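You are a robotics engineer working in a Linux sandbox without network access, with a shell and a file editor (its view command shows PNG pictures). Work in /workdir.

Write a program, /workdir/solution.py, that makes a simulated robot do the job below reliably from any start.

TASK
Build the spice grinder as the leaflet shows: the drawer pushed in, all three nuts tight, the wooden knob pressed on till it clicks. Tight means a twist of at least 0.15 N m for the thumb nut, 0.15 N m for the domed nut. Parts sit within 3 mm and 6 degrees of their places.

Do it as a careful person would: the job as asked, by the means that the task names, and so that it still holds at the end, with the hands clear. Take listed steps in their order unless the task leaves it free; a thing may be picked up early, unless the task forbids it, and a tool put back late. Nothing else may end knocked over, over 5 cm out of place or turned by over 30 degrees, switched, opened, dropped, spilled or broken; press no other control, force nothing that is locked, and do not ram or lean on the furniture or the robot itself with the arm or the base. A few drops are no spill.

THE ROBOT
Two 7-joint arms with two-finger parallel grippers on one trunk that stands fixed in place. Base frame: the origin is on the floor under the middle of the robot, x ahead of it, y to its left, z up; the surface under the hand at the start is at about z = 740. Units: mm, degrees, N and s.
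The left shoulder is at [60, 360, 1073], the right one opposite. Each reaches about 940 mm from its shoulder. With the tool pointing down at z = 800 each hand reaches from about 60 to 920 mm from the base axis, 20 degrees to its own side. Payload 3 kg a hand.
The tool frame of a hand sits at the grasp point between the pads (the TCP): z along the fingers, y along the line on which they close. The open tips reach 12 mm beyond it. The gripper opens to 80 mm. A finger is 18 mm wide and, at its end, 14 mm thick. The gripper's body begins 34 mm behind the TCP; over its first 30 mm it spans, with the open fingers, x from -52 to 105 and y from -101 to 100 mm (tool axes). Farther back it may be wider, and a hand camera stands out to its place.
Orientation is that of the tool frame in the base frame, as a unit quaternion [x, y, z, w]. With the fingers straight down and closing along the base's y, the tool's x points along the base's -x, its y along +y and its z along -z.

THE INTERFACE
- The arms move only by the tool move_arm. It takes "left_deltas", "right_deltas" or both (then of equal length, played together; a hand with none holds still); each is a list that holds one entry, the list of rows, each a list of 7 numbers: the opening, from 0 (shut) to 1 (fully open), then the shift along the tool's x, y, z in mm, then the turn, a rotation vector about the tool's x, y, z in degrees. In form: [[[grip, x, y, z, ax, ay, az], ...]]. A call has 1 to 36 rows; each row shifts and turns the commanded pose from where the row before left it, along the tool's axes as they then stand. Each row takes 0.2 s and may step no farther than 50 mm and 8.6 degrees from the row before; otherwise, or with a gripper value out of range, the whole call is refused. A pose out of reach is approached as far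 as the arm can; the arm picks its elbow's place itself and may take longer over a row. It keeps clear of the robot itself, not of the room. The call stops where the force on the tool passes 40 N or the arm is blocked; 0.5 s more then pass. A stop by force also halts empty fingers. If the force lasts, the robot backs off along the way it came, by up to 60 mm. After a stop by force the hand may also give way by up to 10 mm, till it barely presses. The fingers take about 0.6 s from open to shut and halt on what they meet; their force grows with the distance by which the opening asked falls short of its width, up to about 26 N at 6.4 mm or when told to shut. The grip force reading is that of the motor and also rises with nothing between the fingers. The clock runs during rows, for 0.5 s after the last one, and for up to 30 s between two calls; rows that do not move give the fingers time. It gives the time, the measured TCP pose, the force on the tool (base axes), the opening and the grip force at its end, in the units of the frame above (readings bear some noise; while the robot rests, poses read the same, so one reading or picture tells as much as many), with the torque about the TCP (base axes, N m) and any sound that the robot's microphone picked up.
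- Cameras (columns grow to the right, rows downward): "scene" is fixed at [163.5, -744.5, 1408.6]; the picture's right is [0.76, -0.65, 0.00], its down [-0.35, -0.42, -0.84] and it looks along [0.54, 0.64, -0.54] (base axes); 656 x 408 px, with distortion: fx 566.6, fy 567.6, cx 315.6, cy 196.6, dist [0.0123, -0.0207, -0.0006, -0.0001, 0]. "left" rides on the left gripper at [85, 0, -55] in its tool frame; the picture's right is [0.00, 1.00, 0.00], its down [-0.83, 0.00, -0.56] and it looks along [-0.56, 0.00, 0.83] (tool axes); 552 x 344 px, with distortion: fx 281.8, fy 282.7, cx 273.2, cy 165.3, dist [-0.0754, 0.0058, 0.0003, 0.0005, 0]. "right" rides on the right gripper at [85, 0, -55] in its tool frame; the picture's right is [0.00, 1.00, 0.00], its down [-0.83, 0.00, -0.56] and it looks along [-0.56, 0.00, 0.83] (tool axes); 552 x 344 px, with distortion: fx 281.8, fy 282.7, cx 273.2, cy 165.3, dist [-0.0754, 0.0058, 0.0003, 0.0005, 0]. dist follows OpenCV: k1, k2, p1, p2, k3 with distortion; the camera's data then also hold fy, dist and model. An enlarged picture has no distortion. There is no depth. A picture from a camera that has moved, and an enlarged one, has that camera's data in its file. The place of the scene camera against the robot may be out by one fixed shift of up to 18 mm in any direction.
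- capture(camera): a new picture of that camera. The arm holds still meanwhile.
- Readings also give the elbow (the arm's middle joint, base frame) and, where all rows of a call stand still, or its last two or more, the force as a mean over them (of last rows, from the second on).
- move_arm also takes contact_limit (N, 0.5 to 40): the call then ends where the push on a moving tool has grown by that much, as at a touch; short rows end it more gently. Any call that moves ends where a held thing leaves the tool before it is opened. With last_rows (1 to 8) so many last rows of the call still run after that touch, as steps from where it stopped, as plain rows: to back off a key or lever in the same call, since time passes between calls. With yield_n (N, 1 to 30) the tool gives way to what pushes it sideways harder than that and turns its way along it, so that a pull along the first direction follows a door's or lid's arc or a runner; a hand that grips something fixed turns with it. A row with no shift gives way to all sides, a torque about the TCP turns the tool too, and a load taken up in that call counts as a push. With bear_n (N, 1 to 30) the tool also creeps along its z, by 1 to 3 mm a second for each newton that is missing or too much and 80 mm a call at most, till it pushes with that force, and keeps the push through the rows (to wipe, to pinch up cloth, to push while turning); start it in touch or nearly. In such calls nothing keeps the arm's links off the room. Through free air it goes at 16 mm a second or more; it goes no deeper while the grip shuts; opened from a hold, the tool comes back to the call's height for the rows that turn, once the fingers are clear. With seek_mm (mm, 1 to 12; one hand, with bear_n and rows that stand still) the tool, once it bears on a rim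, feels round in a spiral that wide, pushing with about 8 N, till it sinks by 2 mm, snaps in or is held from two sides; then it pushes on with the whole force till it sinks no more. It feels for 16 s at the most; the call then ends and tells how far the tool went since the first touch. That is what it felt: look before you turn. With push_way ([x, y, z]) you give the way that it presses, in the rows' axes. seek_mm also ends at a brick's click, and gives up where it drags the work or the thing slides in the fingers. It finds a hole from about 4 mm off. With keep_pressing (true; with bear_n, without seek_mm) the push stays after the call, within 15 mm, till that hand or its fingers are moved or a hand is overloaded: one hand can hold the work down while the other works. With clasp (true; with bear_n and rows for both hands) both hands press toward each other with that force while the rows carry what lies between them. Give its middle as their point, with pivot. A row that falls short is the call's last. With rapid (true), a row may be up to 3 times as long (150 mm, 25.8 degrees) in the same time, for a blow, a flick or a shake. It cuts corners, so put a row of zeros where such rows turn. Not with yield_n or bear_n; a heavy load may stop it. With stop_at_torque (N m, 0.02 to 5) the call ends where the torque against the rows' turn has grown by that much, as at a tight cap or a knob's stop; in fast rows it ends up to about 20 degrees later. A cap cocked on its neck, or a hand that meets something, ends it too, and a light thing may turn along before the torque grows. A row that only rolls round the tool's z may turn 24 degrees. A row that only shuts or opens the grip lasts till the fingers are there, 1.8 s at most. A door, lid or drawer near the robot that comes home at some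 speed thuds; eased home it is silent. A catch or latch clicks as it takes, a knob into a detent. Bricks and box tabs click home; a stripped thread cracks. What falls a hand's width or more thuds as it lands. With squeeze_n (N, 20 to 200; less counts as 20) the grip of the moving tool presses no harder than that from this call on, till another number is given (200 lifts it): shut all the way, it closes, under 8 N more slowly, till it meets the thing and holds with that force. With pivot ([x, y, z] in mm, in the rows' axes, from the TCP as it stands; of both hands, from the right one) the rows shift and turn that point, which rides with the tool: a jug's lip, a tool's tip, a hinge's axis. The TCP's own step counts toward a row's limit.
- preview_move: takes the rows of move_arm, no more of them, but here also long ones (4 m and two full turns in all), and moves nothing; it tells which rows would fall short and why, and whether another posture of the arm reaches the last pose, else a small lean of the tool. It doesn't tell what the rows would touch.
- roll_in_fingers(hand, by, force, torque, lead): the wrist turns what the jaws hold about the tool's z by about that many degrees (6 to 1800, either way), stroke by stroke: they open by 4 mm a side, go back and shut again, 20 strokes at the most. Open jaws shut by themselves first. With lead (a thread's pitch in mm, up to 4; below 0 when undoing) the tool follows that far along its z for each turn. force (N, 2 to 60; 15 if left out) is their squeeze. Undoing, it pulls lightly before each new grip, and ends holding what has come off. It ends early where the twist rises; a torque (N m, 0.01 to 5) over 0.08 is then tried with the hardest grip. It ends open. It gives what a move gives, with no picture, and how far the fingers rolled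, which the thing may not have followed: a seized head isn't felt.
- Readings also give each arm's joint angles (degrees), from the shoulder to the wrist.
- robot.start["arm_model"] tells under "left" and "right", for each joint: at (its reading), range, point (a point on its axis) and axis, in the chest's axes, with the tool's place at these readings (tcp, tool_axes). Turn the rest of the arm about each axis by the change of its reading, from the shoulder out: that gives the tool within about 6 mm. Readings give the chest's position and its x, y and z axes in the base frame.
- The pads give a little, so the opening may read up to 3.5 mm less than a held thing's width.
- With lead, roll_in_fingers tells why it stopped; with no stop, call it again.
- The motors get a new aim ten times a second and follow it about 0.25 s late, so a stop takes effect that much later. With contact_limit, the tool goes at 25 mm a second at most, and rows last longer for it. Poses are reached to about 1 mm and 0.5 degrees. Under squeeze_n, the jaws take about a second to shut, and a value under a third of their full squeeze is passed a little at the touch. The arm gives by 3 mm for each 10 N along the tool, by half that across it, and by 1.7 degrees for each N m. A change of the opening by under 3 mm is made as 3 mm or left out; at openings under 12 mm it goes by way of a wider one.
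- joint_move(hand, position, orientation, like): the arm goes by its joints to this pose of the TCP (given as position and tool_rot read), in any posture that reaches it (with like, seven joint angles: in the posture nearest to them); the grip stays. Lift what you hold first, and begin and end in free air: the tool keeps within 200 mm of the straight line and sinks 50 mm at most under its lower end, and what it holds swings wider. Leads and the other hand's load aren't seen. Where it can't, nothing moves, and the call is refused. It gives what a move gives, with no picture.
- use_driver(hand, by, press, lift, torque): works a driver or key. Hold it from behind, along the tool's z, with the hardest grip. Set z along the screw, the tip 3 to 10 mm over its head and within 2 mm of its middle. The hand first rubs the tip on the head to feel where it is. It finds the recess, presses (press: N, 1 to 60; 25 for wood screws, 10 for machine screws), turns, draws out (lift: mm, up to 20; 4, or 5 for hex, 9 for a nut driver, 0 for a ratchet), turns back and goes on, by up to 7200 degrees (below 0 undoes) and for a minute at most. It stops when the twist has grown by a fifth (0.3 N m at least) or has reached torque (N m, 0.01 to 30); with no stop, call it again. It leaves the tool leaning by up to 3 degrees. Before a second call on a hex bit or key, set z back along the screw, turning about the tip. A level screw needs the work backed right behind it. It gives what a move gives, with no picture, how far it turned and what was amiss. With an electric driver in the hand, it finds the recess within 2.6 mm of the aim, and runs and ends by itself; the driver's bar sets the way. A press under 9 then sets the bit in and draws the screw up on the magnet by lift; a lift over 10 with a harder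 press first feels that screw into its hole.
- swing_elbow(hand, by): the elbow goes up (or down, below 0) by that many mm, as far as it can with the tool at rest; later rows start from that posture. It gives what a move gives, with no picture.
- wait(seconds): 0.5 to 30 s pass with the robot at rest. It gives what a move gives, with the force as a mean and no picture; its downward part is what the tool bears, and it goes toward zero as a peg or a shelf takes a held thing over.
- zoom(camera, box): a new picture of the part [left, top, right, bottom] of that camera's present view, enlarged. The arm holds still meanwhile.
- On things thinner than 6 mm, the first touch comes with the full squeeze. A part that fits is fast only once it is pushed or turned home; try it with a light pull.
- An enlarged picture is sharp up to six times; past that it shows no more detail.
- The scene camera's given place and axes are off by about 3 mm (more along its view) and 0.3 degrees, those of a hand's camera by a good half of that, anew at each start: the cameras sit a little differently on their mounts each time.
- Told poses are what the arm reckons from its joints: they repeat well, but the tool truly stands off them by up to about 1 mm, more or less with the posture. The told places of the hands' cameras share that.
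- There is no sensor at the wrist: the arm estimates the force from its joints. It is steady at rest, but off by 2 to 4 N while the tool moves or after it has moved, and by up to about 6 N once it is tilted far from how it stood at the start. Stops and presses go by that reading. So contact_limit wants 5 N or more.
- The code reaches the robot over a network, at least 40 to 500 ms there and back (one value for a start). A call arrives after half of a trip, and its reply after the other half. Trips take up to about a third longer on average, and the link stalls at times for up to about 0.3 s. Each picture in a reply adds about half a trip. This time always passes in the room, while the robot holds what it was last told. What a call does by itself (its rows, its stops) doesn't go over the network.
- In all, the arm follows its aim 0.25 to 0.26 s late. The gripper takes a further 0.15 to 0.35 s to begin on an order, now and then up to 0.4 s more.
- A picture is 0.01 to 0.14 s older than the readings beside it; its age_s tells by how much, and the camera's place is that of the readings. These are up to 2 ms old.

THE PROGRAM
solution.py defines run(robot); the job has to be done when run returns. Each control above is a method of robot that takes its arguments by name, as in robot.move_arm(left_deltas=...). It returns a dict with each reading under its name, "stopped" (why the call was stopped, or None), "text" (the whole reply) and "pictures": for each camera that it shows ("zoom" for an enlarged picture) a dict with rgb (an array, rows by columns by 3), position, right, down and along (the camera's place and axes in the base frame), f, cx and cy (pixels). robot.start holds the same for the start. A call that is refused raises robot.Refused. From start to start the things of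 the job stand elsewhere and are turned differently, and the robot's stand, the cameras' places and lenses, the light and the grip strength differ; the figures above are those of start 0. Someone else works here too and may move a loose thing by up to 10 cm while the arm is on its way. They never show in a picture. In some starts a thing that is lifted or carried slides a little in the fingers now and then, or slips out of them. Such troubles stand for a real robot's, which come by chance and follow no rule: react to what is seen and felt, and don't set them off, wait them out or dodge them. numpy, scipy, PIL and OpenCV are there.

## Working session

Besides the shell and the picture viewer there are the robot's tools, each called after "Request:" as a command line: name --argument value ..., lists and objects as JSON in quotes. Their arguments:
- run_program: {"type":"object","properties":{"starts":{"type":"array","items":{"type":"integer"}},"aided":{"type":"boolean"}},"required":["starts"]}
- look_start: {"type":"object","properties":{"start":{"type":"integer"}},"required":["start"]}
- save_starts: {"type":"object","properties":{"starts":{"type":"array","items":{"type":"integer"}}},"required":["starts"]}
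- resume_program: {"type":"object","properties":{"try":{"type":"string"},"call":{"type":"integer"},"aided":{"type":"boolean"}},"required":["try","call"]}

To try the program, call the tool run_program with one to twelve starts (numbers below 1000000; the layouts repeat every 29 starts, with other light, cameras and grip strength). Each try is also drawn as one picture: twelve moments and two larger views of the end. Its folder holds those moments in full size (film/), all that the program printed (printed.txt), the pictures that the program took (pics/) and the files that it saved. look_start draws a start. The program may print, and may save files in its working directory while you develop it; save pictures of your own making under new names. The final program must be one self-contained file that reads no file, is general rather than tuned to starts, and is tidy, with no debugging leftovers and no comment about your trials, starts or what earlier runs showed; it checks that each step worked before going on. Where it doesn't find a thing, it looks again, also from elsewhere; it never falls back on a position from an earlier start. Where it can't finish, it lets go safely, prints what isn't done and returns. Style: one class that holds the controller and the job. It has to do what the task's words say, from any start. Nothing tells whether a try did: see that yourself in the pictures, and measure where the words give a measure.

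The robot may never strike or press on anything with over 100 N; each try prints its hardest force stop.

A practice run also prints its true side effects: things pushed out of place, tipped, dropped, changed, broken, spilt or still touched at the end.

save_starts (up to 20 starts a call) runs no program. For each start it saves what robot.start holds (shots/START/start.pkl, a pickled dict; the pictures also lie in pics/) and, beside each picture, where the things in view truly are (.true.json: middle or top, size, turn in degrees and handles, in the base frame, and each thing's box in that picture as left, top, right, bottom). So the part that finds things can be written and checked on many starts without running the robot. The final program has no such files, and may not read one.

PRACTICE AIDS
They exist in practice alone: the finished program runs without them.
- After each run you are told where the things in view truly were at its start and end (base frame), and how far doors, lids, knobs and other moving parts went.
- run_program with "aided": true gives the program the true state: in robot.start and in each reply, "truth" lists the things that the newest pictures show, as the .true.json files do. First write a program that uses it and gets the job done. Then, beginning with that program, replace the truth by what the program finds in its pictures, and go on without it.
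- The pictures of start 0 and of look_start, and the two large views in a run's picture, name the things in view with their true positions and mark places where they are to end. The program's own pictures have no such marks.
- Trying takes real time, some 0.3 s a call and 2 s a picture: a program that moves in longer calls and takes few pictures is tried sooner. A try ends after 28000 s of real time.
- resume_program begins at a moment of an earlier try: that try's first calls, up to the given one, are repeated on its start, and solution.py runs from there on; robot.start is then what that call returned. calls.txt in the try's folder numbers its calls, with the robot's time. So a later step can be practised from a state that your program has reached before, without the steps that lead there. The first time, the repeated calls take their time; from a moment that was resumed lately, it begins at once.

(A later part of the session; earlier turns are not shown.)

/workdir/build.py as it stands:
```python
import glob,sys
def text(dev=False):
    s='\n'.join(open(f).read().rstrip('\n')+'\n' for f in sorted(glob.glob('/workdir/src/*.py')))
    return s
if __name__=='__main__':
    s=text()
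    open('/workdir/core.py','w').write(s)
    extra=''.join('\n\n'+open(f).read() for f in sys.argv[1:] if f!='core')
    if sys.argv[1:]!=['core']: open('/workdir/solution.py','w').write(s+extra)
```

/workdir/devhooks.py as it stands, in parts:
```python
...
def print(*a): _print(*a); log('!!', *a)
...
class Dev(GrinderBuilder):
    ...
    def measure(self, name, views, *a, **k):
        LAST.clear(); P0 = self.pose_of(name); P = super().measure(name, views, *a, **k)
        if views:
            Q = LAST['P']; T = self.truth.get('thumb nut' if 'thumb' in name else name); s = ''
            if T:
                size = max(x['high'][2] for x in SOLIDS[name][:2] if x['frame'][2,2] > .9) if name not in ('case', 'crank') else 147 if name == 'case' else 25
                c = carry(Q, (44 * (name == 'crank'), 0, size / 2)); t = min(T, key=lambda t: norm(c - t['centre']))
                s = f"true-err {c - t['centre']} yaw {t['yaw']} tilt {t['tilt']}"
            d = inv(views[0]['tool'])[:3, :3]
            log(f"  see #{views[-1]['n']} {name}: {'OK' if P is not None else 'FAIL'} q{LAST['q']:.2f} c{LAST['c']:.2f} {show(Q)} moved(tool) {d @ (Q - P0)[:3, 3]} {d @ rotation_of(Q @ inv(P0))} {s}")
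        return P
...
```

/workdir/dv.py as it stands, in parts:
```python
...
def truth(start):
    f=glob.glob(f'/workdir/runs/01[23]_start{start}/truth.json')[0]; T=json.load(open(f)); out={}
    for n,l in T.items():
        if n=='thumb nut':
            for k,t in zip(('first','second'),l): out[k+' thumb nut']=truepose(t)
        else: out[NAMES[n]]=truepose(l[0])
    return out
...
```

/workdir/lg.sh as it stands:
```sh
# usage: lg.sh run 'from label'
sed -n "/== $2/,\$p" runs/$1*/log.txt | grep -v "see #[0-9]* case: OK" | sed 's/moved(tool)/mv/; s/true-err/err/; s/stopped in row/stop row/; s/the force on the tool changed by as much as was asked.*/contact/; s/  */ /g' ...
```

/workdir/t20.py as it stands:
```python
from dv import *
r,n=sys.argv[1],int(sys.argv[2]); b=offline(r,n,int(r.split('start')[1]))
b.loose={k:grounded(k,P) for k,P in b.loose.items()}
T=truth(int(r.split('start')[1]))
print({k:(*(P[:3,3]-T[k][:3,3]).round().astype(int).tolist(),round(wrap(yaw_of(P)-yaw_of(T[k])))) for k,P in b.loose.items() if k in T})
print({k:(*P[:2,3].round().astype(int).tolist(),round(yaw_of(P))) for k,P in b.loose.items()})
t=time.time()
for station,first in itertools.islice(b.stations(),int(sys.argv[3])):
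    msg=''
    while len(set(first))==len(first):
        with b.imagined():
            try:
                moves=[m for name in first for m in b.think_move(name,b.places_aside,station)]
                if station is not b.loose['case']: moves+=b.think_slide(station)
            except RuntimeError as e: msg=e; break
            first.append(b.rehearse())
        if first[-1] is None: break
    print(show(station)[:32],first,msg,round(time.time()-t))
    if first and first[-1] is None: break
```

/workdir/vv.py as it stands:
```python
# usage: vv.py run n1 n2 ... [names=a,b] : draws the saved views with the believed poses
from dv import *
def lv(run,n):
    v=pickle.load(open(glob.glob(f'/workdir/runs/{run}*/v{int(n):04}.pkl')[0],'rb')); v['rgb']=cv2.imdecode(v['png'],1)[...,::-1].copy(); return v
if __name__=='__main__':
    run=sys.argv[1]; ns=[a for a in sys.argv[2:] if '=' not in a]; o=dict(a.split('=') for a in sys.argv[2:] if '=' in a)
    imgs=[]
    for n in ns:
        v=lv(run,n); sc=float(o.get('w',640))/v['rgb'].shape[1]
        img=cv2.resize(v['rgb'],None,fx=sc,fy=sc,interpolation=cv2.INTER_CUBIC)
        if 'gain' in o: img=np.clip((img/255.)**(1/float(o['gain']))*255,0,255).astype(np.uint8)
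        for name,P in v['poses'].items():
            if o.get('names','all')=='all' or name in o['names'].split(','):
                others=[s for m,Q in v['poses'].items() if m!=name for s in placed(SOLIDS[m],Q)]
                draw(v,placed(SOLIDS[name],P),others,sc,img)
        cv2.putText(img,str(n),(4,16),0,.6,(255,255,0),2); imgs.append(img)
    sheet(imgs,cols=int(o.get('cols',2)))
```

View /workdir/m1.png

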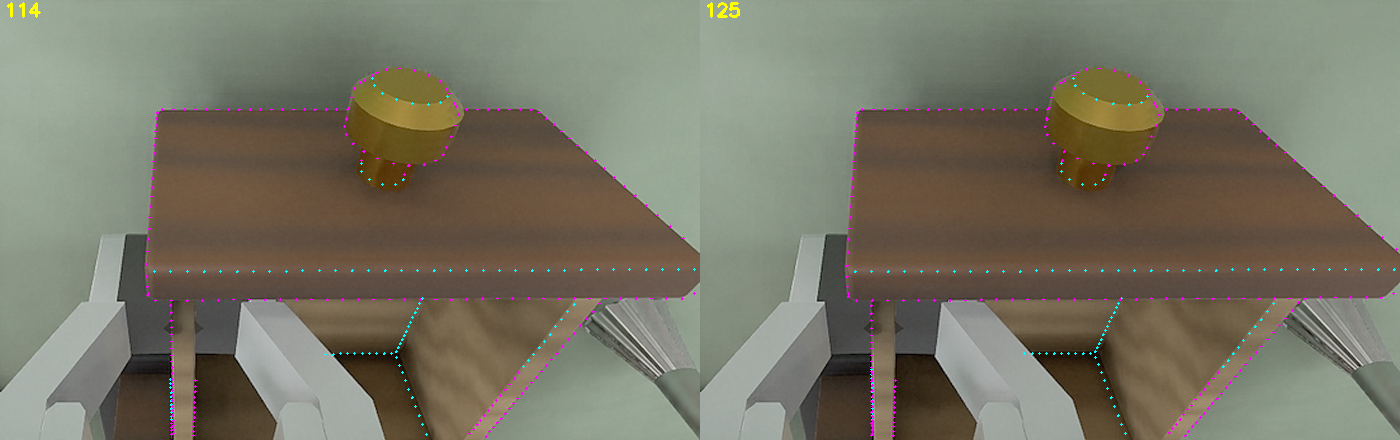

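```bash
cd /workdir; for d in runs/03[6-9]*; do echo -n "$d: "; sed -n '/== drawer/,/== push/p' $d/log.txt | grep "contact_limit': 6" | grep "gap [45]" | sed 's/.*gap [0-9.]* *//; s/stopped in row \([0-9]*\).*/r\1/; s/^$/ok/' | cut -c1-8 | tr '\n' ' '; sed -n '/== push/,/== ring/p' $d/log.txt | grep "sighted drawer" | head -1 | cut -c17-; done; sh lg.sh 039_start4 "drawer" 200 | sed -n 14,18p
```

```text
runs/036_start4: runs/037_start6: runs/038_start0: r13 ok  True [  0.46 -63.46  14.42] y-0.18 t0.46
runs/038_start10: ok r19  True [ -0.66 -66.65  15.23] y-0.17 t0.13
runs/038_start11: ok  True [  0.22 -61.37  15.9 ] y-0.24 t0.28
runs/038_start12: ok  True [ -0.35 -62.26  15.19] y-0.30 t0.44
runs/038_start3: ok  True [  0.34 -63.15  14.97] y-0.12 t0.54
runs/038_start4: ok  True [ -0.16 -63.22  15.21] y0.20 t0.44
runs/038_start5: r13 ok  True [ -0.12 -60.59  15.47] y-0.15 t0.36
runs/038_start6: ok r19  False [  0.53 -68.63  14.95] y0.02 t0.19
runs/038_start8: r14 r9 r10 r10 r10 r10 r3 r5 ok  True [ -0.79 -61.94  14.92] y0.07 t0.55
runs/038_start9: ok  True [ -0.06 -61.51  14.56] y0.30 t0.17
runs/039_start0: runs/039_start11: r8 ok  True [ -0.66 -61.33  16.78] y-0.41 t0.31
runs/039_start13: ok  True [  0.13 -61.03  16.15] y0.04 t0.24
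runs/039_start14: ok  True [  0.32 -61.62  15.21] y-0.09 t0.15
runs/039_start15: ok  True [ -0.01 -63.07  15.87] y0.18 t0.35
runs/039_start16: r15 ok r5 r4 r4 r4 r4 r8 r4 r5 r5 ok  True [ -0.25 -61.03  16.14] y-0.41 t0.42
runs/039_start17: r4 r4 r4 ok  True [  0.18 -60.05  15.14] y-0.11 t0.05
runs/039_start18: ok  True [  0.13 -62.32  15.82] y0.19 t0.24
runs/039_start4: r4 r4 r4 r4 r16  False [ -0.29 -81.15  16.54] y0.15 t0.17
runs/039_start5: r11 r4 r4 ok  True [  0.05 -60.17  15.98] y-0.06 t0.26
 #76 138s l {'contact_limit': 6} p[533.5, 89.1, 789.2] F[-1.0, 0.2, -2.1] gap 4.8 stop row 4 (left hand): contact
 see #78 drawer: OK q0.70 c0.53 [547.81 50.54 754.86] y-87.25 t0.24 mv [ 0.04 0.04 -0.02] [-0.04 0.02 -0.02] err [0.78 0.63 1.22] yaw -88.0 tilt 1
 #80 144s l {'contact_limit': 6} p[579.9, 90.3, 790.5] F[-1.8, 1.5, -2.0] gap 4.8 stop row 16 (left hand): contact
== push (call 82, 147 s, real 182)
 see #85 drawer: FAIL q0.27 c0.61 [603.41 53.73 750.49] y-86.15 t0.08 mv [0.55 0.55 5.24] [-0.04 -0.11 -0.78] err [ 4.38 1.72 -1.15] yaw -88.0 tilt 9
```

```bash
cd /workdir; sh lg.sh 039_start5 "crank" 190 | grep -v "survey\|RECOVER" | head -48
```

```text
== crank (call 408, 899 s, real 650)
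 pick crank right at [504. -46. 754.] heading 22 lean [0. 0. 0.]
 see #412 crank: OK q0.81 c0.76 [502.96 -46.31 740.7 ] y-158.47 t0.30 mv [ 1.01 -0.41 -0.7 ] [-0.2 0.23 0.07] err [-0.91 -1.48 1.38] yaw -158.0 tilt 0
 #415 909s r {'contact_limit': 10} p[503.6, -46.4, 753.3] F[0.9, -0.7, 0.7] gap 39.0 
 gap 21.6
 see #422 crank: OK q0.67 c0.74 [557.46 101.82 917.78] y-100.19 t0.15 mv [-1.25 0.08 1.92] [ 0.05 -0.01 -0.04] err [ 0.65 -0.47 -1.68] yaw -101.0 tilt 1
 see #423 shaft: FAIL q0.00 c0.00 [558.17 99.96 808.67] y2.49 t0.08 mv [0. 0. 0.] [ 0. 0. -0.] err [ 1.12 0.01 -0.83] yaw -83.0 tilt 0
 #425 922s r {'contact_limit': 6} p[558.9, 99.8, 912.6] F[0.5, -0.8, 1.0] gap 21.6 stop row 9 (right hand): contact
 #426 928s r {'bear_n': 5} p[558.5, 99.9, 913.1] F[-1.1, -1.1, 6.9] gap 21.6 
 #427 935s r {'bear_n': 5} p[558.3, 99.0, 904.8] F[-0.4, -0.2, 4.5] gap 21.6 
 #428 939s r {'bear_n': 5} p[558.6, 100.1, 905.0] F[-1.1, 0.3, 6.7] gap 21.6 
 #429 944s r {'bear_n': 5} p[558.7, 99.7, 905.0] F[-0.2, -2.8, 4.1] gap 21.6 
 see #433 crank: OK q0.54 c0.80 [557.98 99.55 893.14] y-95.77 t6.81 mv [ 0.43 0.11 -4.44] [-0.73 -6.85 -4.55] err [ 0.53 -1.4 3.35] yaw -95.0 tilt 13
 sighted crank True [ 0.25 -0.4 154.44] y-38.30 t6.86
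== domed nut (call 433, 948 s, real 718)
 pick domed nut right at [ 586. -124. 755.] heading -0 lean [-0. 0. -0.]
 see #437 domed nut: OK q0.79 c0.50 [ 585.29 -122.82 740. ] y-0.00 t0.05 mv [ 0.38 1.16 -0.01] [-0. -0.05 0. ] err [0.28 0.18 0.4 ] yaw 70.0 tilt 0
 #440 971s r {'contact_limit': 10} p[584.7, -122.7, 754.7] F[-1.1, 1.8, 2.5] gap 41.6 
 gap 24.4
 see #447 domed nut: OK q0.88 c0.73 [557.77 98.84 919.5 ] y77.66 t0.86 mv [0.97 0.05 0.01] [ 0.15 0.75 -0. ] err [ 0.76 -1.02 -1.11] yaw 149.0 tilt 1
 see #448 shaft: OK q0.43 c0.47 [558.45 99.94 808.45] y2.48 t0.50 mv [-0.08 -0.53 0.18] [ 0.29 -0.2 0. ] err [ 1.03 -1.24 -1.06] yaw -95.0 tilt 1
 #450 985s r {'contact_limit': 6} p[558.2, 100.5, 920.3] F[0.1, 0.4, 2.0] gap 24.4 stop row 6 (right hand): contact
 see #454 domed nut: OK q0.81 c0.61 [558.18 100.2 904.83] y77.44 t0.33 mv [-0.39 0.01 -0.13] [-0.04 -0.22 -0. ] err [ 1.16 -0.85 -0.77] yaw 148.0 tilt 0
 sighted domed nut True [ -0.28 0.27 166.13] y135.00 t0.22
== tighten domed (call 454, 988 s, real 738)
 see #458 crank: OK q0.46 c0.26 [557.25 97.93 894.17] y83.90 t12.70 mv [-0.74 -0.18 0.85] [176.05 1.43 37.03] err [ 8.12 86.34 -0.31] yaw -95.0 tilt 12
 sighted crank True [ -0.45 0.36 154.94] y141.86 t13.09
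 #459 1016s r {} p[564.6, 68.1, 901.8] F[10.6, -15.2, 11.7] gap 43.7 right hand out of reach, approached as far as the arm can: row 10 (row 10: the arm is stretched; short by 4.0 mm and 2.0 
 #460 1017s r {} p[563.7, 68.9, 902.4] F[11.3, -14.3, 11.2] gap 43.7 right hand out of reach, approached as far as the arm can: row 1 (row 1: the arm is stretched; short by 11.0 mm and 7.0 d
 #461 1018s r {} p[563.4, 69.2, 902.5] F[11.5, -14.2, 13.1] gap 43.7 right hand out of reach, approached as far as the arm can: row 1 (row 1: the arm is stretched; short by 11.0 mm and 7.0 d
 #462 1019s r {} p[563.4, 69.2, 902.5] F[12.4, -13.4, 12.9] gap 43.7 right hand out of reach, approached as far as the arm can: row 1 (row 1: the arm is stretched; short by 11.0 mm and 7.0 d
 #463 1020s r {'contact_limit': 10} p[563.5, 68.5, 902.1] F[11.8, -13.3, 12.8] gap 43.7 right hand out of reach, approached as far as the arm can: row 1 (row 1: the arm is stretched; short b
 #464 1021s r {} p[563.4, 68.6, 902.1] F[11.3, -13.4, 12.6] gap 43.7 right hand out of reach, approached as far as the arm can: row 1 (row 1: the arm is stretched; short by 9.0 mm and 7.0 de
 #465 1022s r {} p[563.4, 68.6, 902.1] F[11.3, -13.5, 12.7] gap 43.7 right hand out of reach, approached as far as the arm can: row 1 (row 1: the arm is stretched; short by 9.0 mm and 7.0 de
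 #466 1023s r {} p[563.4, 68.7, 902.1] F[11.5, -13.5, 12.6] gap 43.7 right hand out of reach, approached as far as the arm can: row 1 (row 1: the arm is stretched; short by 9.0 mm and 7.0 de
 #467 1024s r {} p[563.4, 68.7, 902.1] F[11.4, -13.0, 12.5] gap 43.7 right hand out of reach, approached as far as the arm can: row 1 (row 1: the arm is stretched; short by 9.0 mm and 7.0 de
 see #470 case: FAIL q0.18 c0.22 [557.8 101.28 739.87] y-58.06 t0.03 mv [-0.4 2.88 -0.64] [0.35 0.12 0.11] err [ 5.77 -23.75 -7.63] yaw -41.0 tilt 5
!! tighten domed: the case is not where it was
 #472 1034s r {} p[569.5, 70.5, 902.2] F[11.3, -1.5, 0.3] gap 43.7 right hand out of reach, approached as far as the arm can: row 2 (row 2: the arm is stretched; short by 10.0 mm and 0.0 deg
 see #490 crank: OK q0.61 c0.35 [558.19 128.2 894.72] y-82.07 t12.46 mv [-0.52 -0.55 1.11] [-170.54 -0.11 -47.36] err [-2.58 -0.03 0.44] yaw -79.0 tilt 12
 sighted crank True [ 0.17 -0.81 155.14] y-41.10 t12.86
 #491 1086s l {} p[546.0, 187.0, 897.9] F[0.4, 4.6, -1.7] gap 40.0 left hand out of reach, approached as far as the arm can: row 7 (row 7: joint 5 at its end (1 is at the shoulder); short by
 #492 1087s l {} p[546.1, 187.1, 897.9] F[0.5, 4.5, -1.7] gap 40.0 left hand out of reach, approached as far as the arm can: row 1 (row 1: joint 5 at its end (1 is at the shoulder); short by
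 #493 1088s l {} p[546.1, 187.1, 897.9] F[0.3, 4.6, -1.5] gap 40.0 left hand out of reach, approached as far as the arm can: row 1 (row 1: joint 5 at its end (1 is at the shoulder); short by
 #494 1088s l {} p[546.1, 187.1, 897.9] F[0.6, 4.7, -1.6] gap 40.0 left hand out of reach, approached as far as the arm can: row 1 (row 1: joint 5 at its end (1 is at the shoulder); short by
 #495 1090s l {'contact_limit': 10} p[546.7, 186.4, 898.3] F[0.9, 5.7, -1.4] gap 40.0 left hand out of reach, approached as far as the arm can: row 1 (row 1: joint 5 at its end (1 is at the 
 #496 1090s l {} p[547.2, 187.3, 898.5] F[1.2, 4.9, -0.4] gap 40.0 left hand out of reach, approached as far as the arm can: row 1 (row 1: joint 5 at its end (1 is at the shoulder); short by
 #497 1091s l {} p[547.1, 187.3, 898.4] F[1.1, 5.2, -0.6] gap 40.0 left hand out of reach, approached as far as the arm can: row 1 (row 1: joint 5 at its end (1 is at the shoulder); short by
```

```bash
cd /workdir; sh lg.sh 039_start15 "knob" 190 | grep -v "survey\|RECOVER" | head -32
```

```text
== knob (call 520, 1289 s, real 1062)
 pick knob right at [ 649. -217. 759.] heading 25 lean [ -0. -20. 0.]
 see #525 knob: OK q0.68 c0.77 [ 674.94 -203.59 750.88] y-154.84 t79.98 mv [-1.42 0.98 0.5 ] [-0.17 0.04 -0.46] err [-0.54 -0.33 0.1 ] yaw 25.0 tilt 80
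 #530 1312s r {'contact_limit': 10} p[649.8, -215.0, 759.1] F[-1.4, -3.0, 2.1] gap 46.3 
 gap 28.7
 put down [ 680.03 -200.04 740. ] y120.00 t0.00
 see #534 knob: OK q0.83 c0.73 [ 680.26 -199.87 758.07] y120.01 t0.52 mv [ 0.11 0.01 -0.16] [0.14 0.28 0.24] err [-0.58 0.16 0.56] yaw -64.0 tilt 0
 #536 1324s r {'contact_limit': 6} p[682.3, -203.2, 768.5] F[-2.4, -0.2, 4.2] gap 28.7 stop row 5 (right hand): contact
 pick knob right at [ 681. -200. 769.] heading -0 lean [ 0. -0. -0.]
 see #542 knob: OK q0.67 c0.77 [ 681.33 -200. 739.91] y119.89 t0.04 mv [-0.43 0.31 0.09] [ 0.02 -0.03 -0. ] err [0.32 0.01 0.41] yaw -64.0 tilt 0
 #547 1340s r {'contact_limit': 10} p[682.8, -200.1, 769.3] F[0.7, -1.3, -0.9] gap 45.8 
 gap 28.6
 see #557 knob: OK q0.83 c0.70 [624.4 27.53 921.87] y123.90 t0.33 mv [ 0.27 0.15 -0.07] [-0.06 0.09 0. ] err [ 0.51 -0.49 -0.63] yaw -60.0 tilt 0
 see #558 crank: FAIL q0.67 c0.00 [696.87 79.38 890.04] y42.70 t1.82 mv [2.17 1.37 0.09] [ -1.16 0.63 170.82] err [64.47 55.48 -1.86] yaw -146.0 tilt 0
!! knob: the crank is not seen
 put down [520.03 -0.04 740. ] y120.00 t0.00
 see #561 knob: OK q0.70 c0.72 [520.37 0.57 758.16] y120.00 t0.36 mv [-0.07 -0.03 0.01] [ 0.04 -0.09 -0. ] err [ 0.26 0.6 -0.34] yaw -63.0 tilt 0
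 #564 1364s r {'contact_limit': 6} p[520.8, -0.6, 768.7] F[-2.1, -3.0, 3.6] gap 28.6 
 pick knob right at [520. -2. 769.] heading -0 lean [-0. 0. -0.]
 see #584 knob: OK q0.63 c0.77 [520.61 -0.69 740.05] y119.88 t0.04 mv [-1. 1. -0.04] [ 0.02 -0.04 0. ] err [ 0.6 -0.68 0.55] yaw -63.0 tilt 0
 #586 1395s r {'contact_limit': 10} p[520.7, -0.8, 769.4] F[-1.1, -3.2, -0.9] gap 45.6 
 gap 28.7
 see #592 knob: OK q0.82 c0.68 [624.23 27.82 922.31] y123.55 t1.12 mv [0.46 0.03 0.19] [ 0.16 1.13 -0. ] err [ 0.6 -0.18 -0.19] yaw -52.0 tilt 1
 see #593 crank: FAIL q0.65 c0.00 [697.77 79.71 890.59] y41.96 t1.91 mv [ 1.79 1.54 -0.26] [ -0.41 -0.12 171.5 ] err [65.76 55.41 -1.38] yaw -146.0 tilt 0
!! knob: the crank is not seen
 put down [520.03 -0.04 740. ] y120.00 t0.00
 see #596 knob: OK q0.68 c0.72 [519.21 -0.68 758.92] y120.34 t0.49 mv [-0.36 0.09 -0.4 ] [-0.14 -0.58 0. ] err [ 0.06 0.33 -0.58] yaw -56.0 tilt 1
 #601 1416s r {'contact_limit': 6} p[520.3, 0.2, 768.3] F[-0.3, -2.5, -0.5] gap 28.5 stop row 5 (right hand): contact
 pick knob right at [520. -1. 769.] heading -0 lean [-0. 0. -0.]
 see #621 knob: FAIL q0.01 c0.00 [520.83 0.49 740.09] y119.77 t0.00 mv [-0.89 1.18 -0.08] [-0. 0. -0.] err [-15.17 -54.51 0.59] yaw -56.0 tilt 0
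!! knob: the knob is not where it was
 see #641 knob: OK q0.47 c0.74 [546.71 95.06 741.1 ] y-0.02 t0.31 mv [ 0.97 -0.5 -1.1 ] [-0.05 0.3 0.02] err [-1.26 -1.03 1.6 ] yaw -56.0 tilt 0
```

```bash
cd /workdir; sed -n '/== swing /,/== knob/p' runs/039_start15/log.txt | sed 's/moved(tool)/mv/; s/true-err/err/; s/  */ /g' | cut -c1-170 | head -24; grep "see #55[0-9] case" runs/039_start15/log.txt | cut -c1-200; python vv.py 039_start15 558 gain=1.3 names=crank,knob w=600
```

```text
== swing (call 486, 1254 s, real 1014)
 see #488 case: OK q0.85 c0.56 [699.46 76.81 740.32] y-146.72 t0.12 mv [ 0.66 0.27 -0.97] [ 0.1 -0.1 -0.01] err [-0.56 -0.03 0.82] yaw -147.0 tilt 0
 see #489 domed nut: OK q0.76 c0.52 [698.7 76.93 900.55] y-131.72 t0.29 mv [-0.89 -1.15 0.15] [-0.02 -0.21 -0. ] err [-0.34 -1.04 0.95] yaw -18.0 tilt 1
 sighted domed nut True [ 0.72 -0.21 160.23] y15.00 t0.23
 #491 1262s l {'contact_limit': 10} p[699.2, 77.1, 917.1] F[-0.7, 0.9, 0.7] gap 36.7 
 see #494 case: OK q0.92 c0.41 [699.26 76.12 739.9 ] y-146.62 t0.15 mv [ 0.69 -0.19 0.43] [ 0.05 -0.18 -0.09] err [-0.93 -0.88 0.4 ] yaw -147.0 tilt 0
 see #495 crank: OK q0.71 c0.74 [700.11 77.8 891.22] y-173.59 t1.73 mv [-2.06 -0.19 -1.34] [ 1.17 -1.04 1.89] err [-1.97 -0.17 -0.61] yaw -172.0 tilt 1
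 sighted crank True [ -1.96 -0.72 151.32] y-26.96 t1.58
 see #497 case: OK q0.91 c0.43 [699.53 76.11 739.84] y-146.70 t0.19 mv [-0.13 -0.23 0.07] [-0. -0.06 0.07] err [-0.7 -0.96 0.34] yaw -147.0 tilt 0
 see #498 crank: OK q0.69 c0.75 [700.41 76.72 891.13] y-174.31 t1.83 mv [ 0.72 -0.58 0.03] [-0.01 -0.1 0.65] err [-1.74 -0.72 -0.77] yaw -173.0 tilt 0
 sighted crank True [ -1.55 0.11 151.28] y-27.61 t1.64
 see #500 case: OK q0.92 c0.45 [699.25 76.18 739.78] y-146.72 t0.14 mv [0.08 0.28 0.05] [-0.02 0.05 0.02] err [-0.93 -0.85 0.28] yaw -147.0 tilt 0
 see #501 crank: OK q0.65 c0.76 [700.37 77.31 891.27] y-174.73 t1.87 mv [-0.44 0.13 -0.2 ] [ 0.1 -0.03 0.4 ] err [-2.82 0.2 -1.67] yaw -173.0 tilt 1
 sighted crank True [ -1.89 -0.19 151.48] y-28.01 t1.73
 see #504 case: OK q0.87 c0.41 [699.3 76.39 739.66] y-146.78 t0.12 mv [-0.2 0.06 0.12] [-0.03 -0.01 0.06] err [-0.84 -0.68 0.16] yaw -147.0 tilt 0
 see #505 crank: OK q0.67 c0.79 [699.81 76.62 890.13] y-173.36 t1.97 mv [1.06 0.14 1.03] [ 0.19 0.04 -1.43] err [-1.3 -0.51 -1.89] yaw -173.0 tilt 1
 sighted crank True [ -0.87 0.13 150.46] y-26.58 t1.85
 see #507 case: OK q0.77 c0.44 [698.95 75.85 740.31] y-146.60 t0.07 mv [ 0.37 -0.52 -0.65] [ 0.01 0.05 -0.18] err [-1.12 -1.19 0.81] yaw -147.0 tilt 0
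 see #508 domed nut: OK q0.83 c0.57 [699.19 75.48 900.43] y-131.61 t0.48 mv [-1.11 -0.11 0.12] [ 0.1 -0.18 0. ] err [-0.88 -1.5 0.83] yaw 52.0 tilt 1
 sighted domed nut True [ -0.18 0.45 160.11] y15.00 t0.44
 #512 1280s l {'contact_limit': 10} p[698.8, 75.4, 917.6] F[-0.5, 1.2, 1.6] gap 36.0 
 see #515 case: OK q0.85 c0.51 [699.03 76.14 739.69] y-146.50 t0.12 mv [-0.22 0.22 0.62] [-0.02 -0.05 -0.11] err [-1.09 -0.95 0.19] yaw -147.0 tilt 0
 see #516 crank: OK q0.51 c0.77 [700.03 76.97 891.33] y-146.39 t2.52 mv [-0.76 -0.06 -1.18] [-0.32 -0.52 -0.12] err [-2. -1.71 -1.11] yaw -146.0 tilt 1
 sighted crank True [ -1.6 -0.16 151.64] y0.11 t2.40
  see #556 case: OK q0.72 c0.68 [699.22  76.83 738.95] y-146.65 t0.14 moved(tool) [-0.23  0.88  0.89] [-0.   -0.08  0.06] true-err [-0.94 -0.25 -0.55] yaw -147.0 tilt 0
```

```bash
cd /workdir; sed -n '/== tighten domed/,/== swing/p' runs/039_start15/log.txt | grep -v "case: OK" | sed 's/moved(tool)/mv/; s/true-err/err/; s/  */ /g' | cut -c1-260 | head -24;  sed -n '/== swing /,/== knob/p' runs/039_start15/log.txt | sed 's/moved(tool)/mv/; s/true-err/err/; s/  */ /g' | cut -c1-170 | tail -n +25; ls runs/039_start15 | grep -v "^v0\|^state"
```

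```text
== tighten domed (call 444, 1008 s, real 754)
 #446 1018s r {'position': [450.0, -520.0, 1160.0], 'orientation': [0.0, 1.0, 0.0, 6.123233995736766e-17], 'like': [-24.461974754706233, -24.942640778559184, 1.8239361467831323, 131.03424595851794, 0.8052180934581958, 73.89241800762504, -23.03267372600314]} p[
 see #449 crank: OK q0.59 c0.16 [699.04 75.34 895.76] y118.09 t12.73 mv [-0.06 -0.11 0.42] [-1.18 -5.13 0.83] err [-0.58 -1.43 1.29] yaw 118.0 tilt 12
 sighted crank True [ 0.15 0.01 154.57] y-95.09 t12.56
 #454 1030s l {'contact_limit': 10} p[657.0, 154.3, 888.9] F[-2.4, 1.8, -2.7] gap 39.6 
 see #459 domed nut: OK q0.81 c0.64 [699.1 76.99 906.69] y-131.80 t0.43 mv [-0.11 0.7 -0.33] [ 0.23 -0.35 0. ] err [ 0.04 -0.98 1.09] yaw 113.0 tilt 1
 sighted domed nut True [ -0.45 -0.55 166.33] y15.00 t0.42
 #462 1042s r {'contact_limit': 10} p[699.3, 76.7, 922.9] F[-0.9, -3.5, 1.5] gap 36.9 
 #463 1106s r {'by': 1800, 'force': 15, 'torque': 0.2, 'lead': 1.0} p[699.6, 77.1, 920.7] F[-1.4, -2.7, 0.0] gap 38.9 fingers rolled: 970.0 | strokes: 6
 #464 1169s r {'by': 1800, 'force': 15, 'torque': 0.2, 'lead': 1.0} p[697.7, 77.1, 918.8] F[-0.2, -3.0, 0.2] gap 39.5 fingers rolled: 900.0 | strokes: 6
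 #465 1217s r {'by': 1370.0, 'force': 15, 'torque': 0.2, 'lead': 1.0} p[698.6, 77.6, 918.7] F[-0.9, -3.5, 0.2] gap 39.5 the twist at the wrist rose to the torque asked for fingers rolled: 411.0 | strokes: 5
 wring True 39.5/0.05 24.2/0.08 24.2/0.29 24.2/0.25 24.2/0.23 24.2/0.2 24.2/0.16 24.2/0.18 25.0/0.51 25.2/0.34 24.8/-0.09 24.3/0.21 39.3/0.04 39.3/0.23
 see #482 domed nut: OK q0.79 c0.61 [698.86 77.51 899.74] y-131.72 t0.06 mv [-0.52 1.38 -0.4 ] [-0.33 -0.22 -0. ] err [-0.14 -0.48 0.14] yaw -18.0 tilt 1
 sighted domed nut True [ 0.54 -1.65 160.39] y15.00 t0.04
== swing (call 486, 1254 s, real 1014)
 see #519 case: OK q0.85 c0.48 [699.06 75.93 739.85] y-146.59 t0.07 mv [ 0.08 -0.19 -0.16] [-0.01 0.05 0.09] err [-1. -1.14 0.35] yaw -147.0 tilt 0
 see #520 crank: OK q0.49 c0.78 [699.37 77.35 890.99] y-146.51 t2.28 mv [0.43 0.89 0.5 ] [0.05 0.19 0.03] err [-2.68 -1.23 -1.26] yaw -146.0 tilt 0
 sighted crank True [ -1.02 -1.12 151.16] y0.16 t2.21
== knob (call 520, 1289 s, real 1062)
== swing back (call 679, 1521 s, real 1194)
 see #681 case: OK q0.86 c0.49 [699.08 76.26 739.53] y-146.68 t0.03 mv [ 0.36 -0. -0.27] [-0.03 0.2 0.14] err [-0.9 -1.77 0.03] yaw -147.0 tilt 0
 see #682 domed nut: OK q0.73 c0.60 [698.38 75.75 899.62] y-131.67 t1.23 mv [1.03 0.49 0.03] [-0.12 -0.95 -0.02] err [ 0.2 -0.33 0.01] yaw 79.0 tilt 2
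 sighted domed nut True [ 0.85 -0.03 160.09] y15.02 t1.23
 #684 1528s l {'contact_limit': 10} p[698.1, 75.5, 916.6] F[0.4, 2.0, 0.9] gap 36.5 
 see #687 case: OK q0.82 c0.39 [699.07 75.98 739.33] y-146.79 t0.04 mv [ 0.15 -0.23 0.2 ] [0.02 0.04 0.11] err [-0.89 -2. -0.17] yaw -147.0 tilt 0
 see #688 crank: OK q0.54 c0.72 [700.47 77.23 890.72] y-145.73 t2.30 mv [-0.96 0.67 -0.53] [-0.05 -0.42 -1.06] err [-1.27 -2.82 -1.55] yaw -146.0 tilt 0
 sighted crank True [ -1.76 -0.28 151.39] y1.06 t2.33
 see #690 case: OK q0.83 c0.38 [699.44 76.29 739.29] y-146.73 t0.01 mv [-0.48 0.07 0.04] [ 0.01 -0.04 -0.06] err [-0.57 -1.7 -0.21] yaw -147.0 tilt 0
 see #691 crank: OK q0.56 c0.74 [700.63 77.17 890.6 ] y-146.56 t2.30 mv [ 0.26 -0.2 0.08] [-0.01 0.04 -0.17] err [-1.47 -2.35 -1.68] yaw -148.0 tilt 0
 sighted crank True [ -1.49 -0.05 151.31] y0.17 t2.30
 see #694 case: OK q0.85 c0.49 [699.3 76.11 739.61] y-146.79 t0.06 mv [ 0.21 -0.08 -0.32] [-0.05 0.06 0.06] err [-0.62 -1.91 0.11] yaw -147.0 tilt 0
 see #695 crank: OK q0.53 c0.85 [698.62 76. 890.29] y-146.69 t2.05 mv [2.27 0.27 0.6 ] [-0. 0.2 0.07] err [-0.49 -2.41 -0.79] yaw -148.0 tilt 2
 sighted crank True [ 0.75 -0.39 150.68] y0.10 t2.09
== end (call 696, 1547 s, real 1222)
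AUDIT drawe [1.1, 0.1, -1.0] t0 y0; ring [-0.0, 0.0, -0.5] t0; hoppe [0.5, 0.8, 0.0] t0; bridg [0.5, 0.8, 0.0] t0; colla [1.4, 0.3, -0.5] t0; crank [0.9, -0.6, -0.5] t2 y
calls.txt
film
film.png
log.txt
pics
printed.txt
solution.py
```

View /workdir/m1.png

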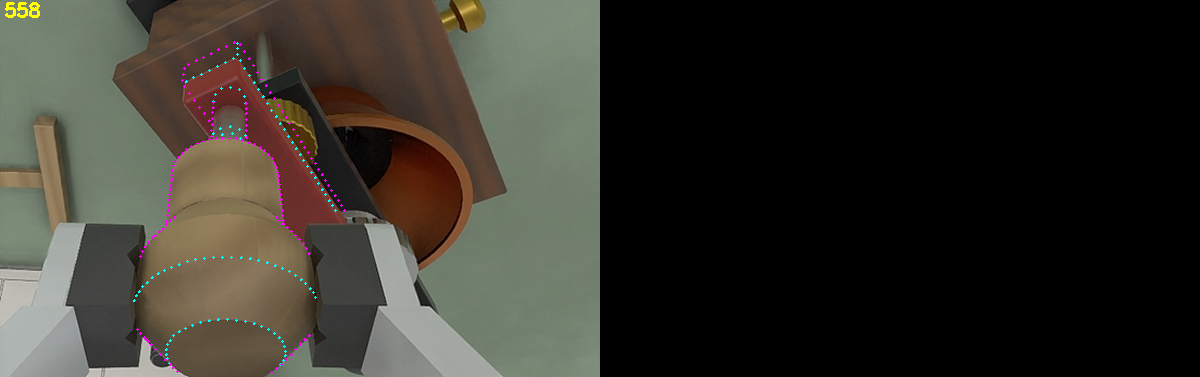

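```bash
cd /workdir; grep AUDIT runs/03[89]*/log.txt | grep "knob \[-\?[0-9]\.[0-9], -\?[0-9]\.[0-9], -\?[0-9]\.[0-9]\]" | sed 's/runs.//; s/.log.txt:AUDIT//; s/thumb[^;]*; //g; s/hoppe[^;]*; //; s/knob.*//' | cut -c1-260; sed -n '/def swing_crank/,/def fit_knob/p' src_v2/70_job.py
```

```text
038_start10 drawe [0.2, 0.3, -1.0] t0 y0; ring [0.0, 0.0, -0.5] t0; bridg [0.0, 0.0, 0.0] t0; colla [1.0, 0.1, -0.5] t0; crank [1.0, 0.4, -0.5] t2 y0; domed [2.0, 0.1, -0.5] t2; 
038_start12 drawe [-1.2, 0.1, -1.0] t0 y0; ring [-0.6, -0.8, -0.5] t0; shaft [0.0, 0.0, 0.5] t2; bridg [-0.8, 0.6, 0.0] t0; colla [0.8, -0.6, -0.5] t0; crank [0.7, 1.1, -0.5] t2 y2; domed [1.4, 0.1, -0.5] t2; 
038_start3 drawe [0.3, -0.2, -1.0] t0 y0; ring [0.0, 0.0, -0.5] t0; shaft [0.9, -0.3, 0.5] t2; bridg [0.9, -0.3, 0.0] t0; bushi [1.9, -0.7, 0.5] t0; colla [1.9, -0.7, 0.5] t0; crank [1.5, -0.6, -0.5] t2 y0; domed [2.8, -1.0, -0.5] t2; 
038_start6 drawe [-0.2, 0.3, -1.0] t0 y0; ring [-0.8, -0.6, -0.5] t0; shaft [-0.0, 0.0, 0.5] t2; bridg [-0.0, 0.0, 0.0] t0; colla [0.6, -0.8, 0.5] t0; crank [1.0, 1.7, -0.5] t2 y2; domed [2.2, 0.5, -0.5] t2; 
038_start8 drawe [0.7, 1.1, -1.0] t0 y0; ring [-1.0, -0.2, -0.5] t0; shaft [0.0, 0.0, 0.5] t2; bridg [0.0, 0.0, 0.0] t0; colla [1.0, 0.2, -0.5] t0; crank [0.4, 1.7, -0.5] t2 y1; domed [2.0, 0.3, -0.5] t2; 
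038_start9 drawe [0.4, 0.5, -1.0] t0 y0; ring [-1.2, -0.7, -0.5] t0; bridg [-0.3, -1.0, 0.0] t0; bushi [1.0, -0.3, -0.5] t0; colla [1.0, -0.3, -0.5] t0; crank [1.3, -0.8, -1.5] t3 y0; domed [2.9, -0.8, -0.5] t3; 
039_start13 drawe [-0.5, 0.9, -1.0] t0 y0; ring [-1.0, 0.2, -0.5] t0; shaft [0.0, 0.0, 0.5] t2; bridg [0.0, 0.0, -0.0] t0; bushi [1.0, -0.2, -0.5] t0; colla [1.0, -0.2, -0.5] t0; crank [0.9, -0.3, -0.5] t2 y0; domed [2.0, -0.4, -0.5] t2; 
039_start14 drawe [-0.1, 0.4, -1.0] t0 y0; ring [-1.4, 0.0, -0.5] t0; bridg [-0.7, -0.7, 0.0] t0; colla [-0.0, 0.0, 0.5] t0; crank [-0.1, -0.1, -0.5] t2 y0; domed [1.4, -0.0, -0.5] t2; 
039_start15 drawe [1.1, 0.1, -1.0] t0 y0; ring [-0.0, 0.0, -0.5] t0; bridg [0.5, 0.8, 0.0] t0; colla [1.4, 0.3, -0.5] t0; crank [0.9, -0.6, -0.5] t2 y-1; domed [2.2, -0.3, -0.5] t2; 
039_start4 drawe [-0.2, 0.3, -1.0] t0 y0; ring [-0.9, 1.1, -0.5] t0; shaft [1.1, 0.9, 0.5] t2; bridg [-0.0, 0.0, 0.0] t0; colla [1.1, 0.9, 0.5] t0; crank [0.9, -2.4, -0.5] t2 y-4; domed [3.0, -0.2, -0.5] t2; 
039_start5 drawe [0.7, -1.0, -1.0] t0 y0; ring [-0.7, -0.7, -0.5] t0; shaft [-0.0, -1.4, 0.5] t2; bridg [-0.7, -0.7, 0.0] t0; colla [0.7, -0.7, 0.5] t0; crank [-0.2, -1.4, -0.5] t2 y-1; domed [2.1, -0.7, -0.5] t2; 
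    def swing_crank(self):
        """By its nut, set the shaft upright and turn it until the crank points as the leaflet shows."""
        for _ in range(6):
            angle = np.clip(-wrap(yaw_of(self.fitted["crank"])), -70, 70)
            hand = self.reach_round("domed nut", twist=abs(angle))
            opening, tool = self.opening[hand], self.tool(hand)
            self.set_opening(hand, 0)
            self.move(hand, shift(*(self.loose["case"] - tool)[:2, 3]) @ tool @ turn(z=-angle))
            self.set_opening(hand, opening)
            self.withdraw(hand, 45)
            self.fitted["crank"] = SEATS["crank"][0] @ turn(z=yaw_of(self.fitted["crank"]) + angle)
            if "knob" in self.fitted:
                self.fitted["knob"] = self.seats("knob")[0]
            if self.sighted(hand, "crank") and abs(yaw_of(self.fitted["crank"])) < 2:
                return
        raise RuntimeError("the crank does not point the right way")

    def fit_knob(self):
```

```bash
cd /workdir; export OMP_NUM_THREADS=1; ls runs/039_start0/state*; head -12 runs/039_start0/log.txt | cut -c1-420; python t20.py 039_start0 13 6
```

```text
runs/039_start0/state0000.pkl
runs/039_start0/state0013.pkl
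runs/039_start0/state0026.pkl
runs/039_start0/state0039.pkl
runs/039_start0/state0052.pkl
runs/039_start0/state0065.pkl
runs/039_start0/state0078.pkl
runs/039_start0/state0091.pkl
runs/039_start0/state0104.pkl
== find (call 0, 0 s, real 0)
 survey {'leafle': (968.0, -318.0, -98), 'case': (726.0, 44.0, 66), 'drawer': (537.0, 154.0, -121), 'hopper': (514.0, 314.0, 0), 'bridge': (757.0, -214.0, 97), 'rest': (729.0, -217.0, 96), 'crank': (530.0, -140.0, 7), 'ring': (502.0, 7.0, 0), 'knob': (400.0, -54.0, -29), 'collar': (1059.0, -136.0, 0), 'bushin': (810.0, -135.0, 0), 'first ': (524.0, -267.0, 0), 'second': (691.0, -367.0, 0), 'domed ': (592.0, 25.0, 0),
== case (call 13, 11 s, real 87)
!! case: there is no room to work on the case
== RECOVER (call 13, 11 s, real 285)
 survey {'leafle': (968.0, -317.0, -98), 'case': (726.0, 44.0, 66), 'drawer': (537.0, 154.0, -121), 'hopper': (514.0, 315.0, 0), 'bridge': (756.0, -214.0, 96), 'rest': (729.0, -217.0, 96), 'crank': (531.0, -141.0, 8), 'ring': (502.0, 7.0, 0), 'knob': (400.0, -54.0, -29), 'collar': (1058.0, -140.0, 0), 'bushin': (810.0, -135.0, 0), 'first ': (524.0, -267.0, 0), 'second': (691.0, -367.0, 0), 'domed ': (592.0, 25.0, 0),
== RECOVERED (call 26, 52 s, real 302)
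!! case: there is no room to work on the case
== RECOVER (call 26, 52 s, real 397)
 survey {'leafle': (968.0, -317.0, -98), 'case': (725.0, 44.0, 66), 'drawer': (537.0, 154.0, -121), 'hopper': (514.0, 315.0, 0), 'bridge': (757.0, -214.0, 97), 'rest': (729.0, -217.0, 96), 'crank': (532.0, -141.0, 8), 'ring': (502.0, 7.0, 0), 'knob': (400.0, -54.0, -29), 'collar': (1059.0, -140.0, 0), 'bushin': (810.0, -135.0, 0), 'first ': (524.0, -267.0, 0), 'second': (690.0, -367.0, 0), 'domed ': (592.0, 25.0, 0),
== RECOVERED (call 39, 94 s, real 414)
!! case: there is no room to work on the case
{'leaflet': (-1, -1, 0, 0), 'case': (0, -1, 0, -1), 'drawer': (0, -1, 0, 0), 'hopper': (-1, -1, 0, -106), 'bridge': (-1, -1, 0, -179), 'rest': (-1, 0, 0, -180), 'crank': (1, -2, -13, 0), 'ring': (-1, -1, 0, 130), 'knob': (-1, 0, 0, 0), 'collar': (531, -20, 0, -111), 'bushing': (-1, -1, 0, 85), 'first thumb nut': (-2, -1, 0, -1), 'second thumb nut': (-2, -1, 0, 23), 'domed nut': (-1, -1, 0, 48), 'shaft': (0, -1, 0, 116)}
{'leaflet': (968, -318, -98), 'case': (726, 44, 66), 'drawer': (537, 154, -121), 'hopper': (514, 314, 0), 'bridge': (757, -214, 97), 'rest': (729, -217, 96), 'crank': (530, -140, 7), 'ring': (502, 7, 0), 'knob': (400, -54, -29), 'collar': (1059, -136, 0), 'bushing': (810, -135, 0), 'first thumb nut': (524, -267, 0), 'second thumb nut': (691, -367, 0), 'domed nut': (592, 25, 0), 'shaft': (743, 228, 0)}
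[660.  20. 740.] yaw -150.00 til ['domed nut', 'collar'] the collar is out of reach 5
[680.  20. 740.] yaw -135.00 til ['domed nut', 'collar'] the collar is out of reach 7
[700.  20. 740.] yaw -60.00 tilt ['domed nut', 'collar'] the collar is out of reach 9
[680. -20. 740.] yaw -135.00 til ['domed nut', 'collar'] the collar is out of reach 11
[680.  40. 740.] yaw -120.00 til ['domed nut', 'collar'] the collar is out of reach 13
[640. -20. 740.] yaw 0.00 tilt 0 ['crank', 'domed nut', 'collar'] the collar is out of reach 16
```

```bash
cd /workdir; cat src/40_search.py; cat > t30.py <<'E'
from dv import *
import collections
R=collections.defaultdict(list)
for s in range(20):
    try: T=truth(s)
    except Exception as e: continue
    for k,P in T.items(): R[k].append(P[:2,3])
for k,a in R.items(): a=np.array(a); print(k,len(a),a.min(0).round(),a.max(0).round(),norm(a,axis=1).max().round())
E
python t30.py
```

```text
# ---------------------------------------------------------------- finding by colour

# Mean and spread of log brightness, log red/green and log blue/green, against the table's.
COLOURS = {
    "table": ((-0.15, 0.0, 0.0), (0.7, 0.055, 0.06)),
    "black": ((-1.7, 0.11, 0.14), (0.4, 0.09, 0.1)),
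    "grey": ((-0.1, 0.15, 0.1), (0.45, 0.07, 0.07)),
    "brass": ((-0.6, 0.37, -0.8), (0.6, 0.13, 0.25)),
    "copper": ((-0.9, 0.8, -0.48), (0.7, 0.2, 0.2)),
    "dark wood": ((-1.0, 0.45, -0.08), (0.5, 0.08, 0.09)),
    "pale wood": ((-0.5, 0.33, -0.21), (0.6, 0.07, 0.08)),
    "red": ((-1.1, 1.1, 0.05), (0.6, 0.25, 0.14)),
}
CELL = 2.5
GRID = np.stack(np.meshgrid(np.arange(280, 1200, CELL), np.arange(-680, 680, CELL),
                            indexing="ij"), axis=-1)


def table_colour(views):
    pixels = np.vstack([view["rgb"][::4, ::4].reshape(-1, 3) for view in views]).astype(float)
    green = (pixels[:, 1] > pixels[:, 0]) & (pixels[:, 1] > pixels[:, 2] * 1.04)
    return np.median(pixels[green] if green.any() else pixels, axis=0)


def colour_maps(view):
    """How likely each pixel is to show each material."""
    if "maps" not in view:
        smooth = cv2.GaussianBlur(view["rgb"].astype(np.float32), (0, 0), 0.8)
        red, green, blue = np.moveaxis(np.log((smooth + 8) / (view["table"] + 8)), -1, 0)
        features = np.stack([green, red - green, blue - green], axis=-1)
        odds = {name: np.exp(-0.5 * (((features - mean) / spread) ** 2).sum(axis=-1))
                for name, (mean, spread) in COLOURS.items()}
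        total = sum(odds.values()) + 0.01
        maps = {name: value / total for name, value in odds.items()}
        maps["paper"] = 1 - maps["table"]
        # Polished steel mirrors the table, and shows only by standing out from it.
        ground = cv2.medianBlur(view["rgb"][..., 1].copy(), 2 * round(view["fx"] / 18) + 1)
        contrast = np.abs(np.log((smooth[..., 1] + 8) / (ground + 8.0)))
        maps["steel"] = np.clip(contrast / 0.16, 0, 1) * (maps["table"] + maps["grey"])
        view["maps"] = {name: value.astype(np.float32) for name, value in maps.items()}
    return view["maps"]


def unexplained(view, solids):
    """The pixels of a view that neither the solids nor the hands cover."""
    mask = np.ones(view["rgb"].shape[:2], np.float32)
    for solid in solids + view["hands"]:
        points = surface_points(solid, 4 + np.max(solid["high"] - solid["low"]) / 12)
        points = points[carry(inv(view["camera"]), points)[:, 2] > 20]
        if len(points) > 2:
            pixels = np.clip(project(view, points)[0], -5000, 5000).astype(np.int32)
            hull = cv2.convexHull(pixels)
            cv2.fillConvexPoly(mask, hull, 0)
            cv2.polylines(mask, [hull], True, 0, 4)
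    return mask


def layer_maker(views, known):
    """Gives layer(colour, *heights): from -1 to 1, whether the views show that colour there."""
    masks = [unexplained(view, known) for view in views]
    coarse = cv2.resize(GRID, None, fx=0.25, fy=0.25)

    @functools.cache
    def layer(colour, *heights):
        total, weight = 0.0, 0.3
        for view, mask in zip(views, masks):
            share, seen = 0.0, 1.0
            for height in heights:
                plane = np.dstack([coarse, np.full(coarse.shape[:2], TABLE_Z + height)])
                pixels = cv2.resize(project(view, plane)[0].astype(np.float32), GRID.shape[1::-1])
                share = np.maximum(share, sample(colour_maps(view)[colour], pixels))
                seen = seen * cv2.remap(mask, pixels, None, cv2.INTER_LINEAR)
            total, weight = total + seen * (2 * share - 1), weight + seen
        return total / weight

    return layer


def wall_distance(views):
    """The x at which the table ends ahead of the robot."""
    table = cv2.blur(layer_maker(views, [])("table", 0), (5, 5)) > 0.3
    ends = np.where(table, GRID[..., 0], 0).max(axis=0)
    return np.percentile(ends[(GRID[0, :, 1] > 50) & (GRID[0, :, 1] < 450)], 60)


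def colour_probes(solids):
    """Points, in groups of one colour and height, that show of solids from above."""
    groups = {}
    for solid in solids:
        if solid["colour"] == "steel":
            along = np.linspace(solid["low"][2], solid["high"][2], 21 if len(solids) == 1 else 0)
            points = carry(solid["frame"], np.outer(along, UP))
        else:
            points = surface_points(solid, CELL) - 0.8 * UP
            points = points[inside(solid, carry(inv(solid["frame"]), points), 0.3)] + 0.8 * UP
            points = points[~hidden(points, 1e4 * UP, solids) & (points[:, 2] < 100)]
        step = max(4, round(np.ptp(points[:, 2]) / 8)) if len(points) else 1
        for point in points:
            groups.setdefault((solid["colour"], round(point[2] / step) * step), []).append(point)
    return groups


def template_score(layer, groups, outline, yaw):
    """For every grid cell, how well the probes fit there with bare table round them."""
    half = int(norm(outline[:, :2], axis=1).max() / CELL) + 7

    def cells(points):
        return np.rint(carry(turn(z=yaw), points)[:, :2] / CELL).astype(np.int32) + half

    score, count = 0.0, sum(map(len, groups.values()))
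    for (colour, height), points in groups.items():
        kernel = np.zeros((2 * half + 1,) * 2, np.float32)
        np.add.at(kernel, tuple(cells(points).T), 1 / count)
        score = score + cv2.filter2D(layer(colour, height), -1, kernel)
    outside = np.ones((2 * half + 1,) * 2, np.uint8)
    cv2.fillConvexPoly(outside, cv2.convexHull(cells(outline)[:, ::-1].copy()), 0)
    away = cv2.distanceTransform(outside, cv2.DIST_L2, 3)
    border = ((away > 0.5) & (away < 4)).astype(np.float32)
    top = max(height for _, height in groups)
    return (score + cv2.filter2D(layer("table", 0, top), -1, border / border.sum())) / 2


def candidates(layer, solids, lie, yaws, allowed, count):
    """The likeliest poses of a part that lies in a given way, each with its score."""
    groups = colour_probes(placed(solids, lie))
    outline = np.vstack([surface_points(solid, 5) for solid in placed(solids, lie)])
    outline = outline[outline[:, 2] < 100]
    scores = np.array([template_score(layer, groups, outline, yaw) for yaw in yaws])
    scores[:, ~allowed] = -1
    found = []
    for _ in range(count):
        k, i, j = np.unravel_index(np.argmax(scores), scores.shape)
        found.append((scores[k, i, j], on_table(*GRID[i, j], yaws[k]) @ lie))
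        similar = np.abs(wrap(np.array(yaws) - yaws[k])) < 35
        scores[similar, max(i - 6, 0):i + 7, max(j - 6, 0):j + 7] = -1
    return found


def colour_votes(views, colour, points, solids):
    """How likely each sighting of the points is to be of that colour."""
    votes = [np.zeros(0)]
    for view in views:
        pixels, seen = project(view, points)
        seen[seen] = ~hidden(points[seen], view["camera"][:3, 3], solids + view["hands"])
        if seen.any():
            votes.append(sample(colour_maps(view)[colour], pixels[seen][None])[0])
    return np.concatenate(votes)


def colour_share(solids, pose, views, others):
    """The share of a part's visible surface that has the colour it should have."""
    solids, votes = placed(solids, pose), []
    spacing = 1 + max(np.max(s["high"] - s["low"]) for s in solids) / 20
    for solid in solids:
        if solid["colour"] != "steel" or len(solids) == 1:
            points = surface_points(solid, spacing)
            votes.append(colour_votes(views, solid["colour"], points, solids + others))
    votes = np.concatenate(votes)
    return votes.sum() / (len(votes) + 5)


def main_colour(solids):
    return max(solids, key=lambda solid: np.prod(solid["high"] - solid["low"]))["colour"]
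case 20 [454. -95.] [888. 252.] 889.0
drawer 20 [468.   4.] [889. 292.] 893.0
ring 20 [452. -94.] [893. 500.] 947.0
shaft 20 [662. 117.] [897. 346.] 928.0
hopper 20 [484. -45.] [731. 440.] 846.0
bridge 20 [ 663. -309.] [ 846. -104.] 868.0
bushing 20 [ 436. -286.] [857. 280.] 865.0
collar 20 [ 447. -362.] [776.  -5.] 828.0
crank 20 [ 428. -506.] [863. 109.] 869.0
first thumb nut 20 [ 486. -444.] [791. 153.] 796.0
second thumb nut 20 [ 444. -442.] [811. 121.] 832.0
domed nut 20 [ 457. -331.] [893.  67.] 900.0
knob 20 [ 397. -340.] [760. -42.] 783.0
rest 20 [ 637. -307.] [ 818. -104.] 841.0
leaflet 20 [ 909. -399.] [1027.  -82.] 1069.0
```

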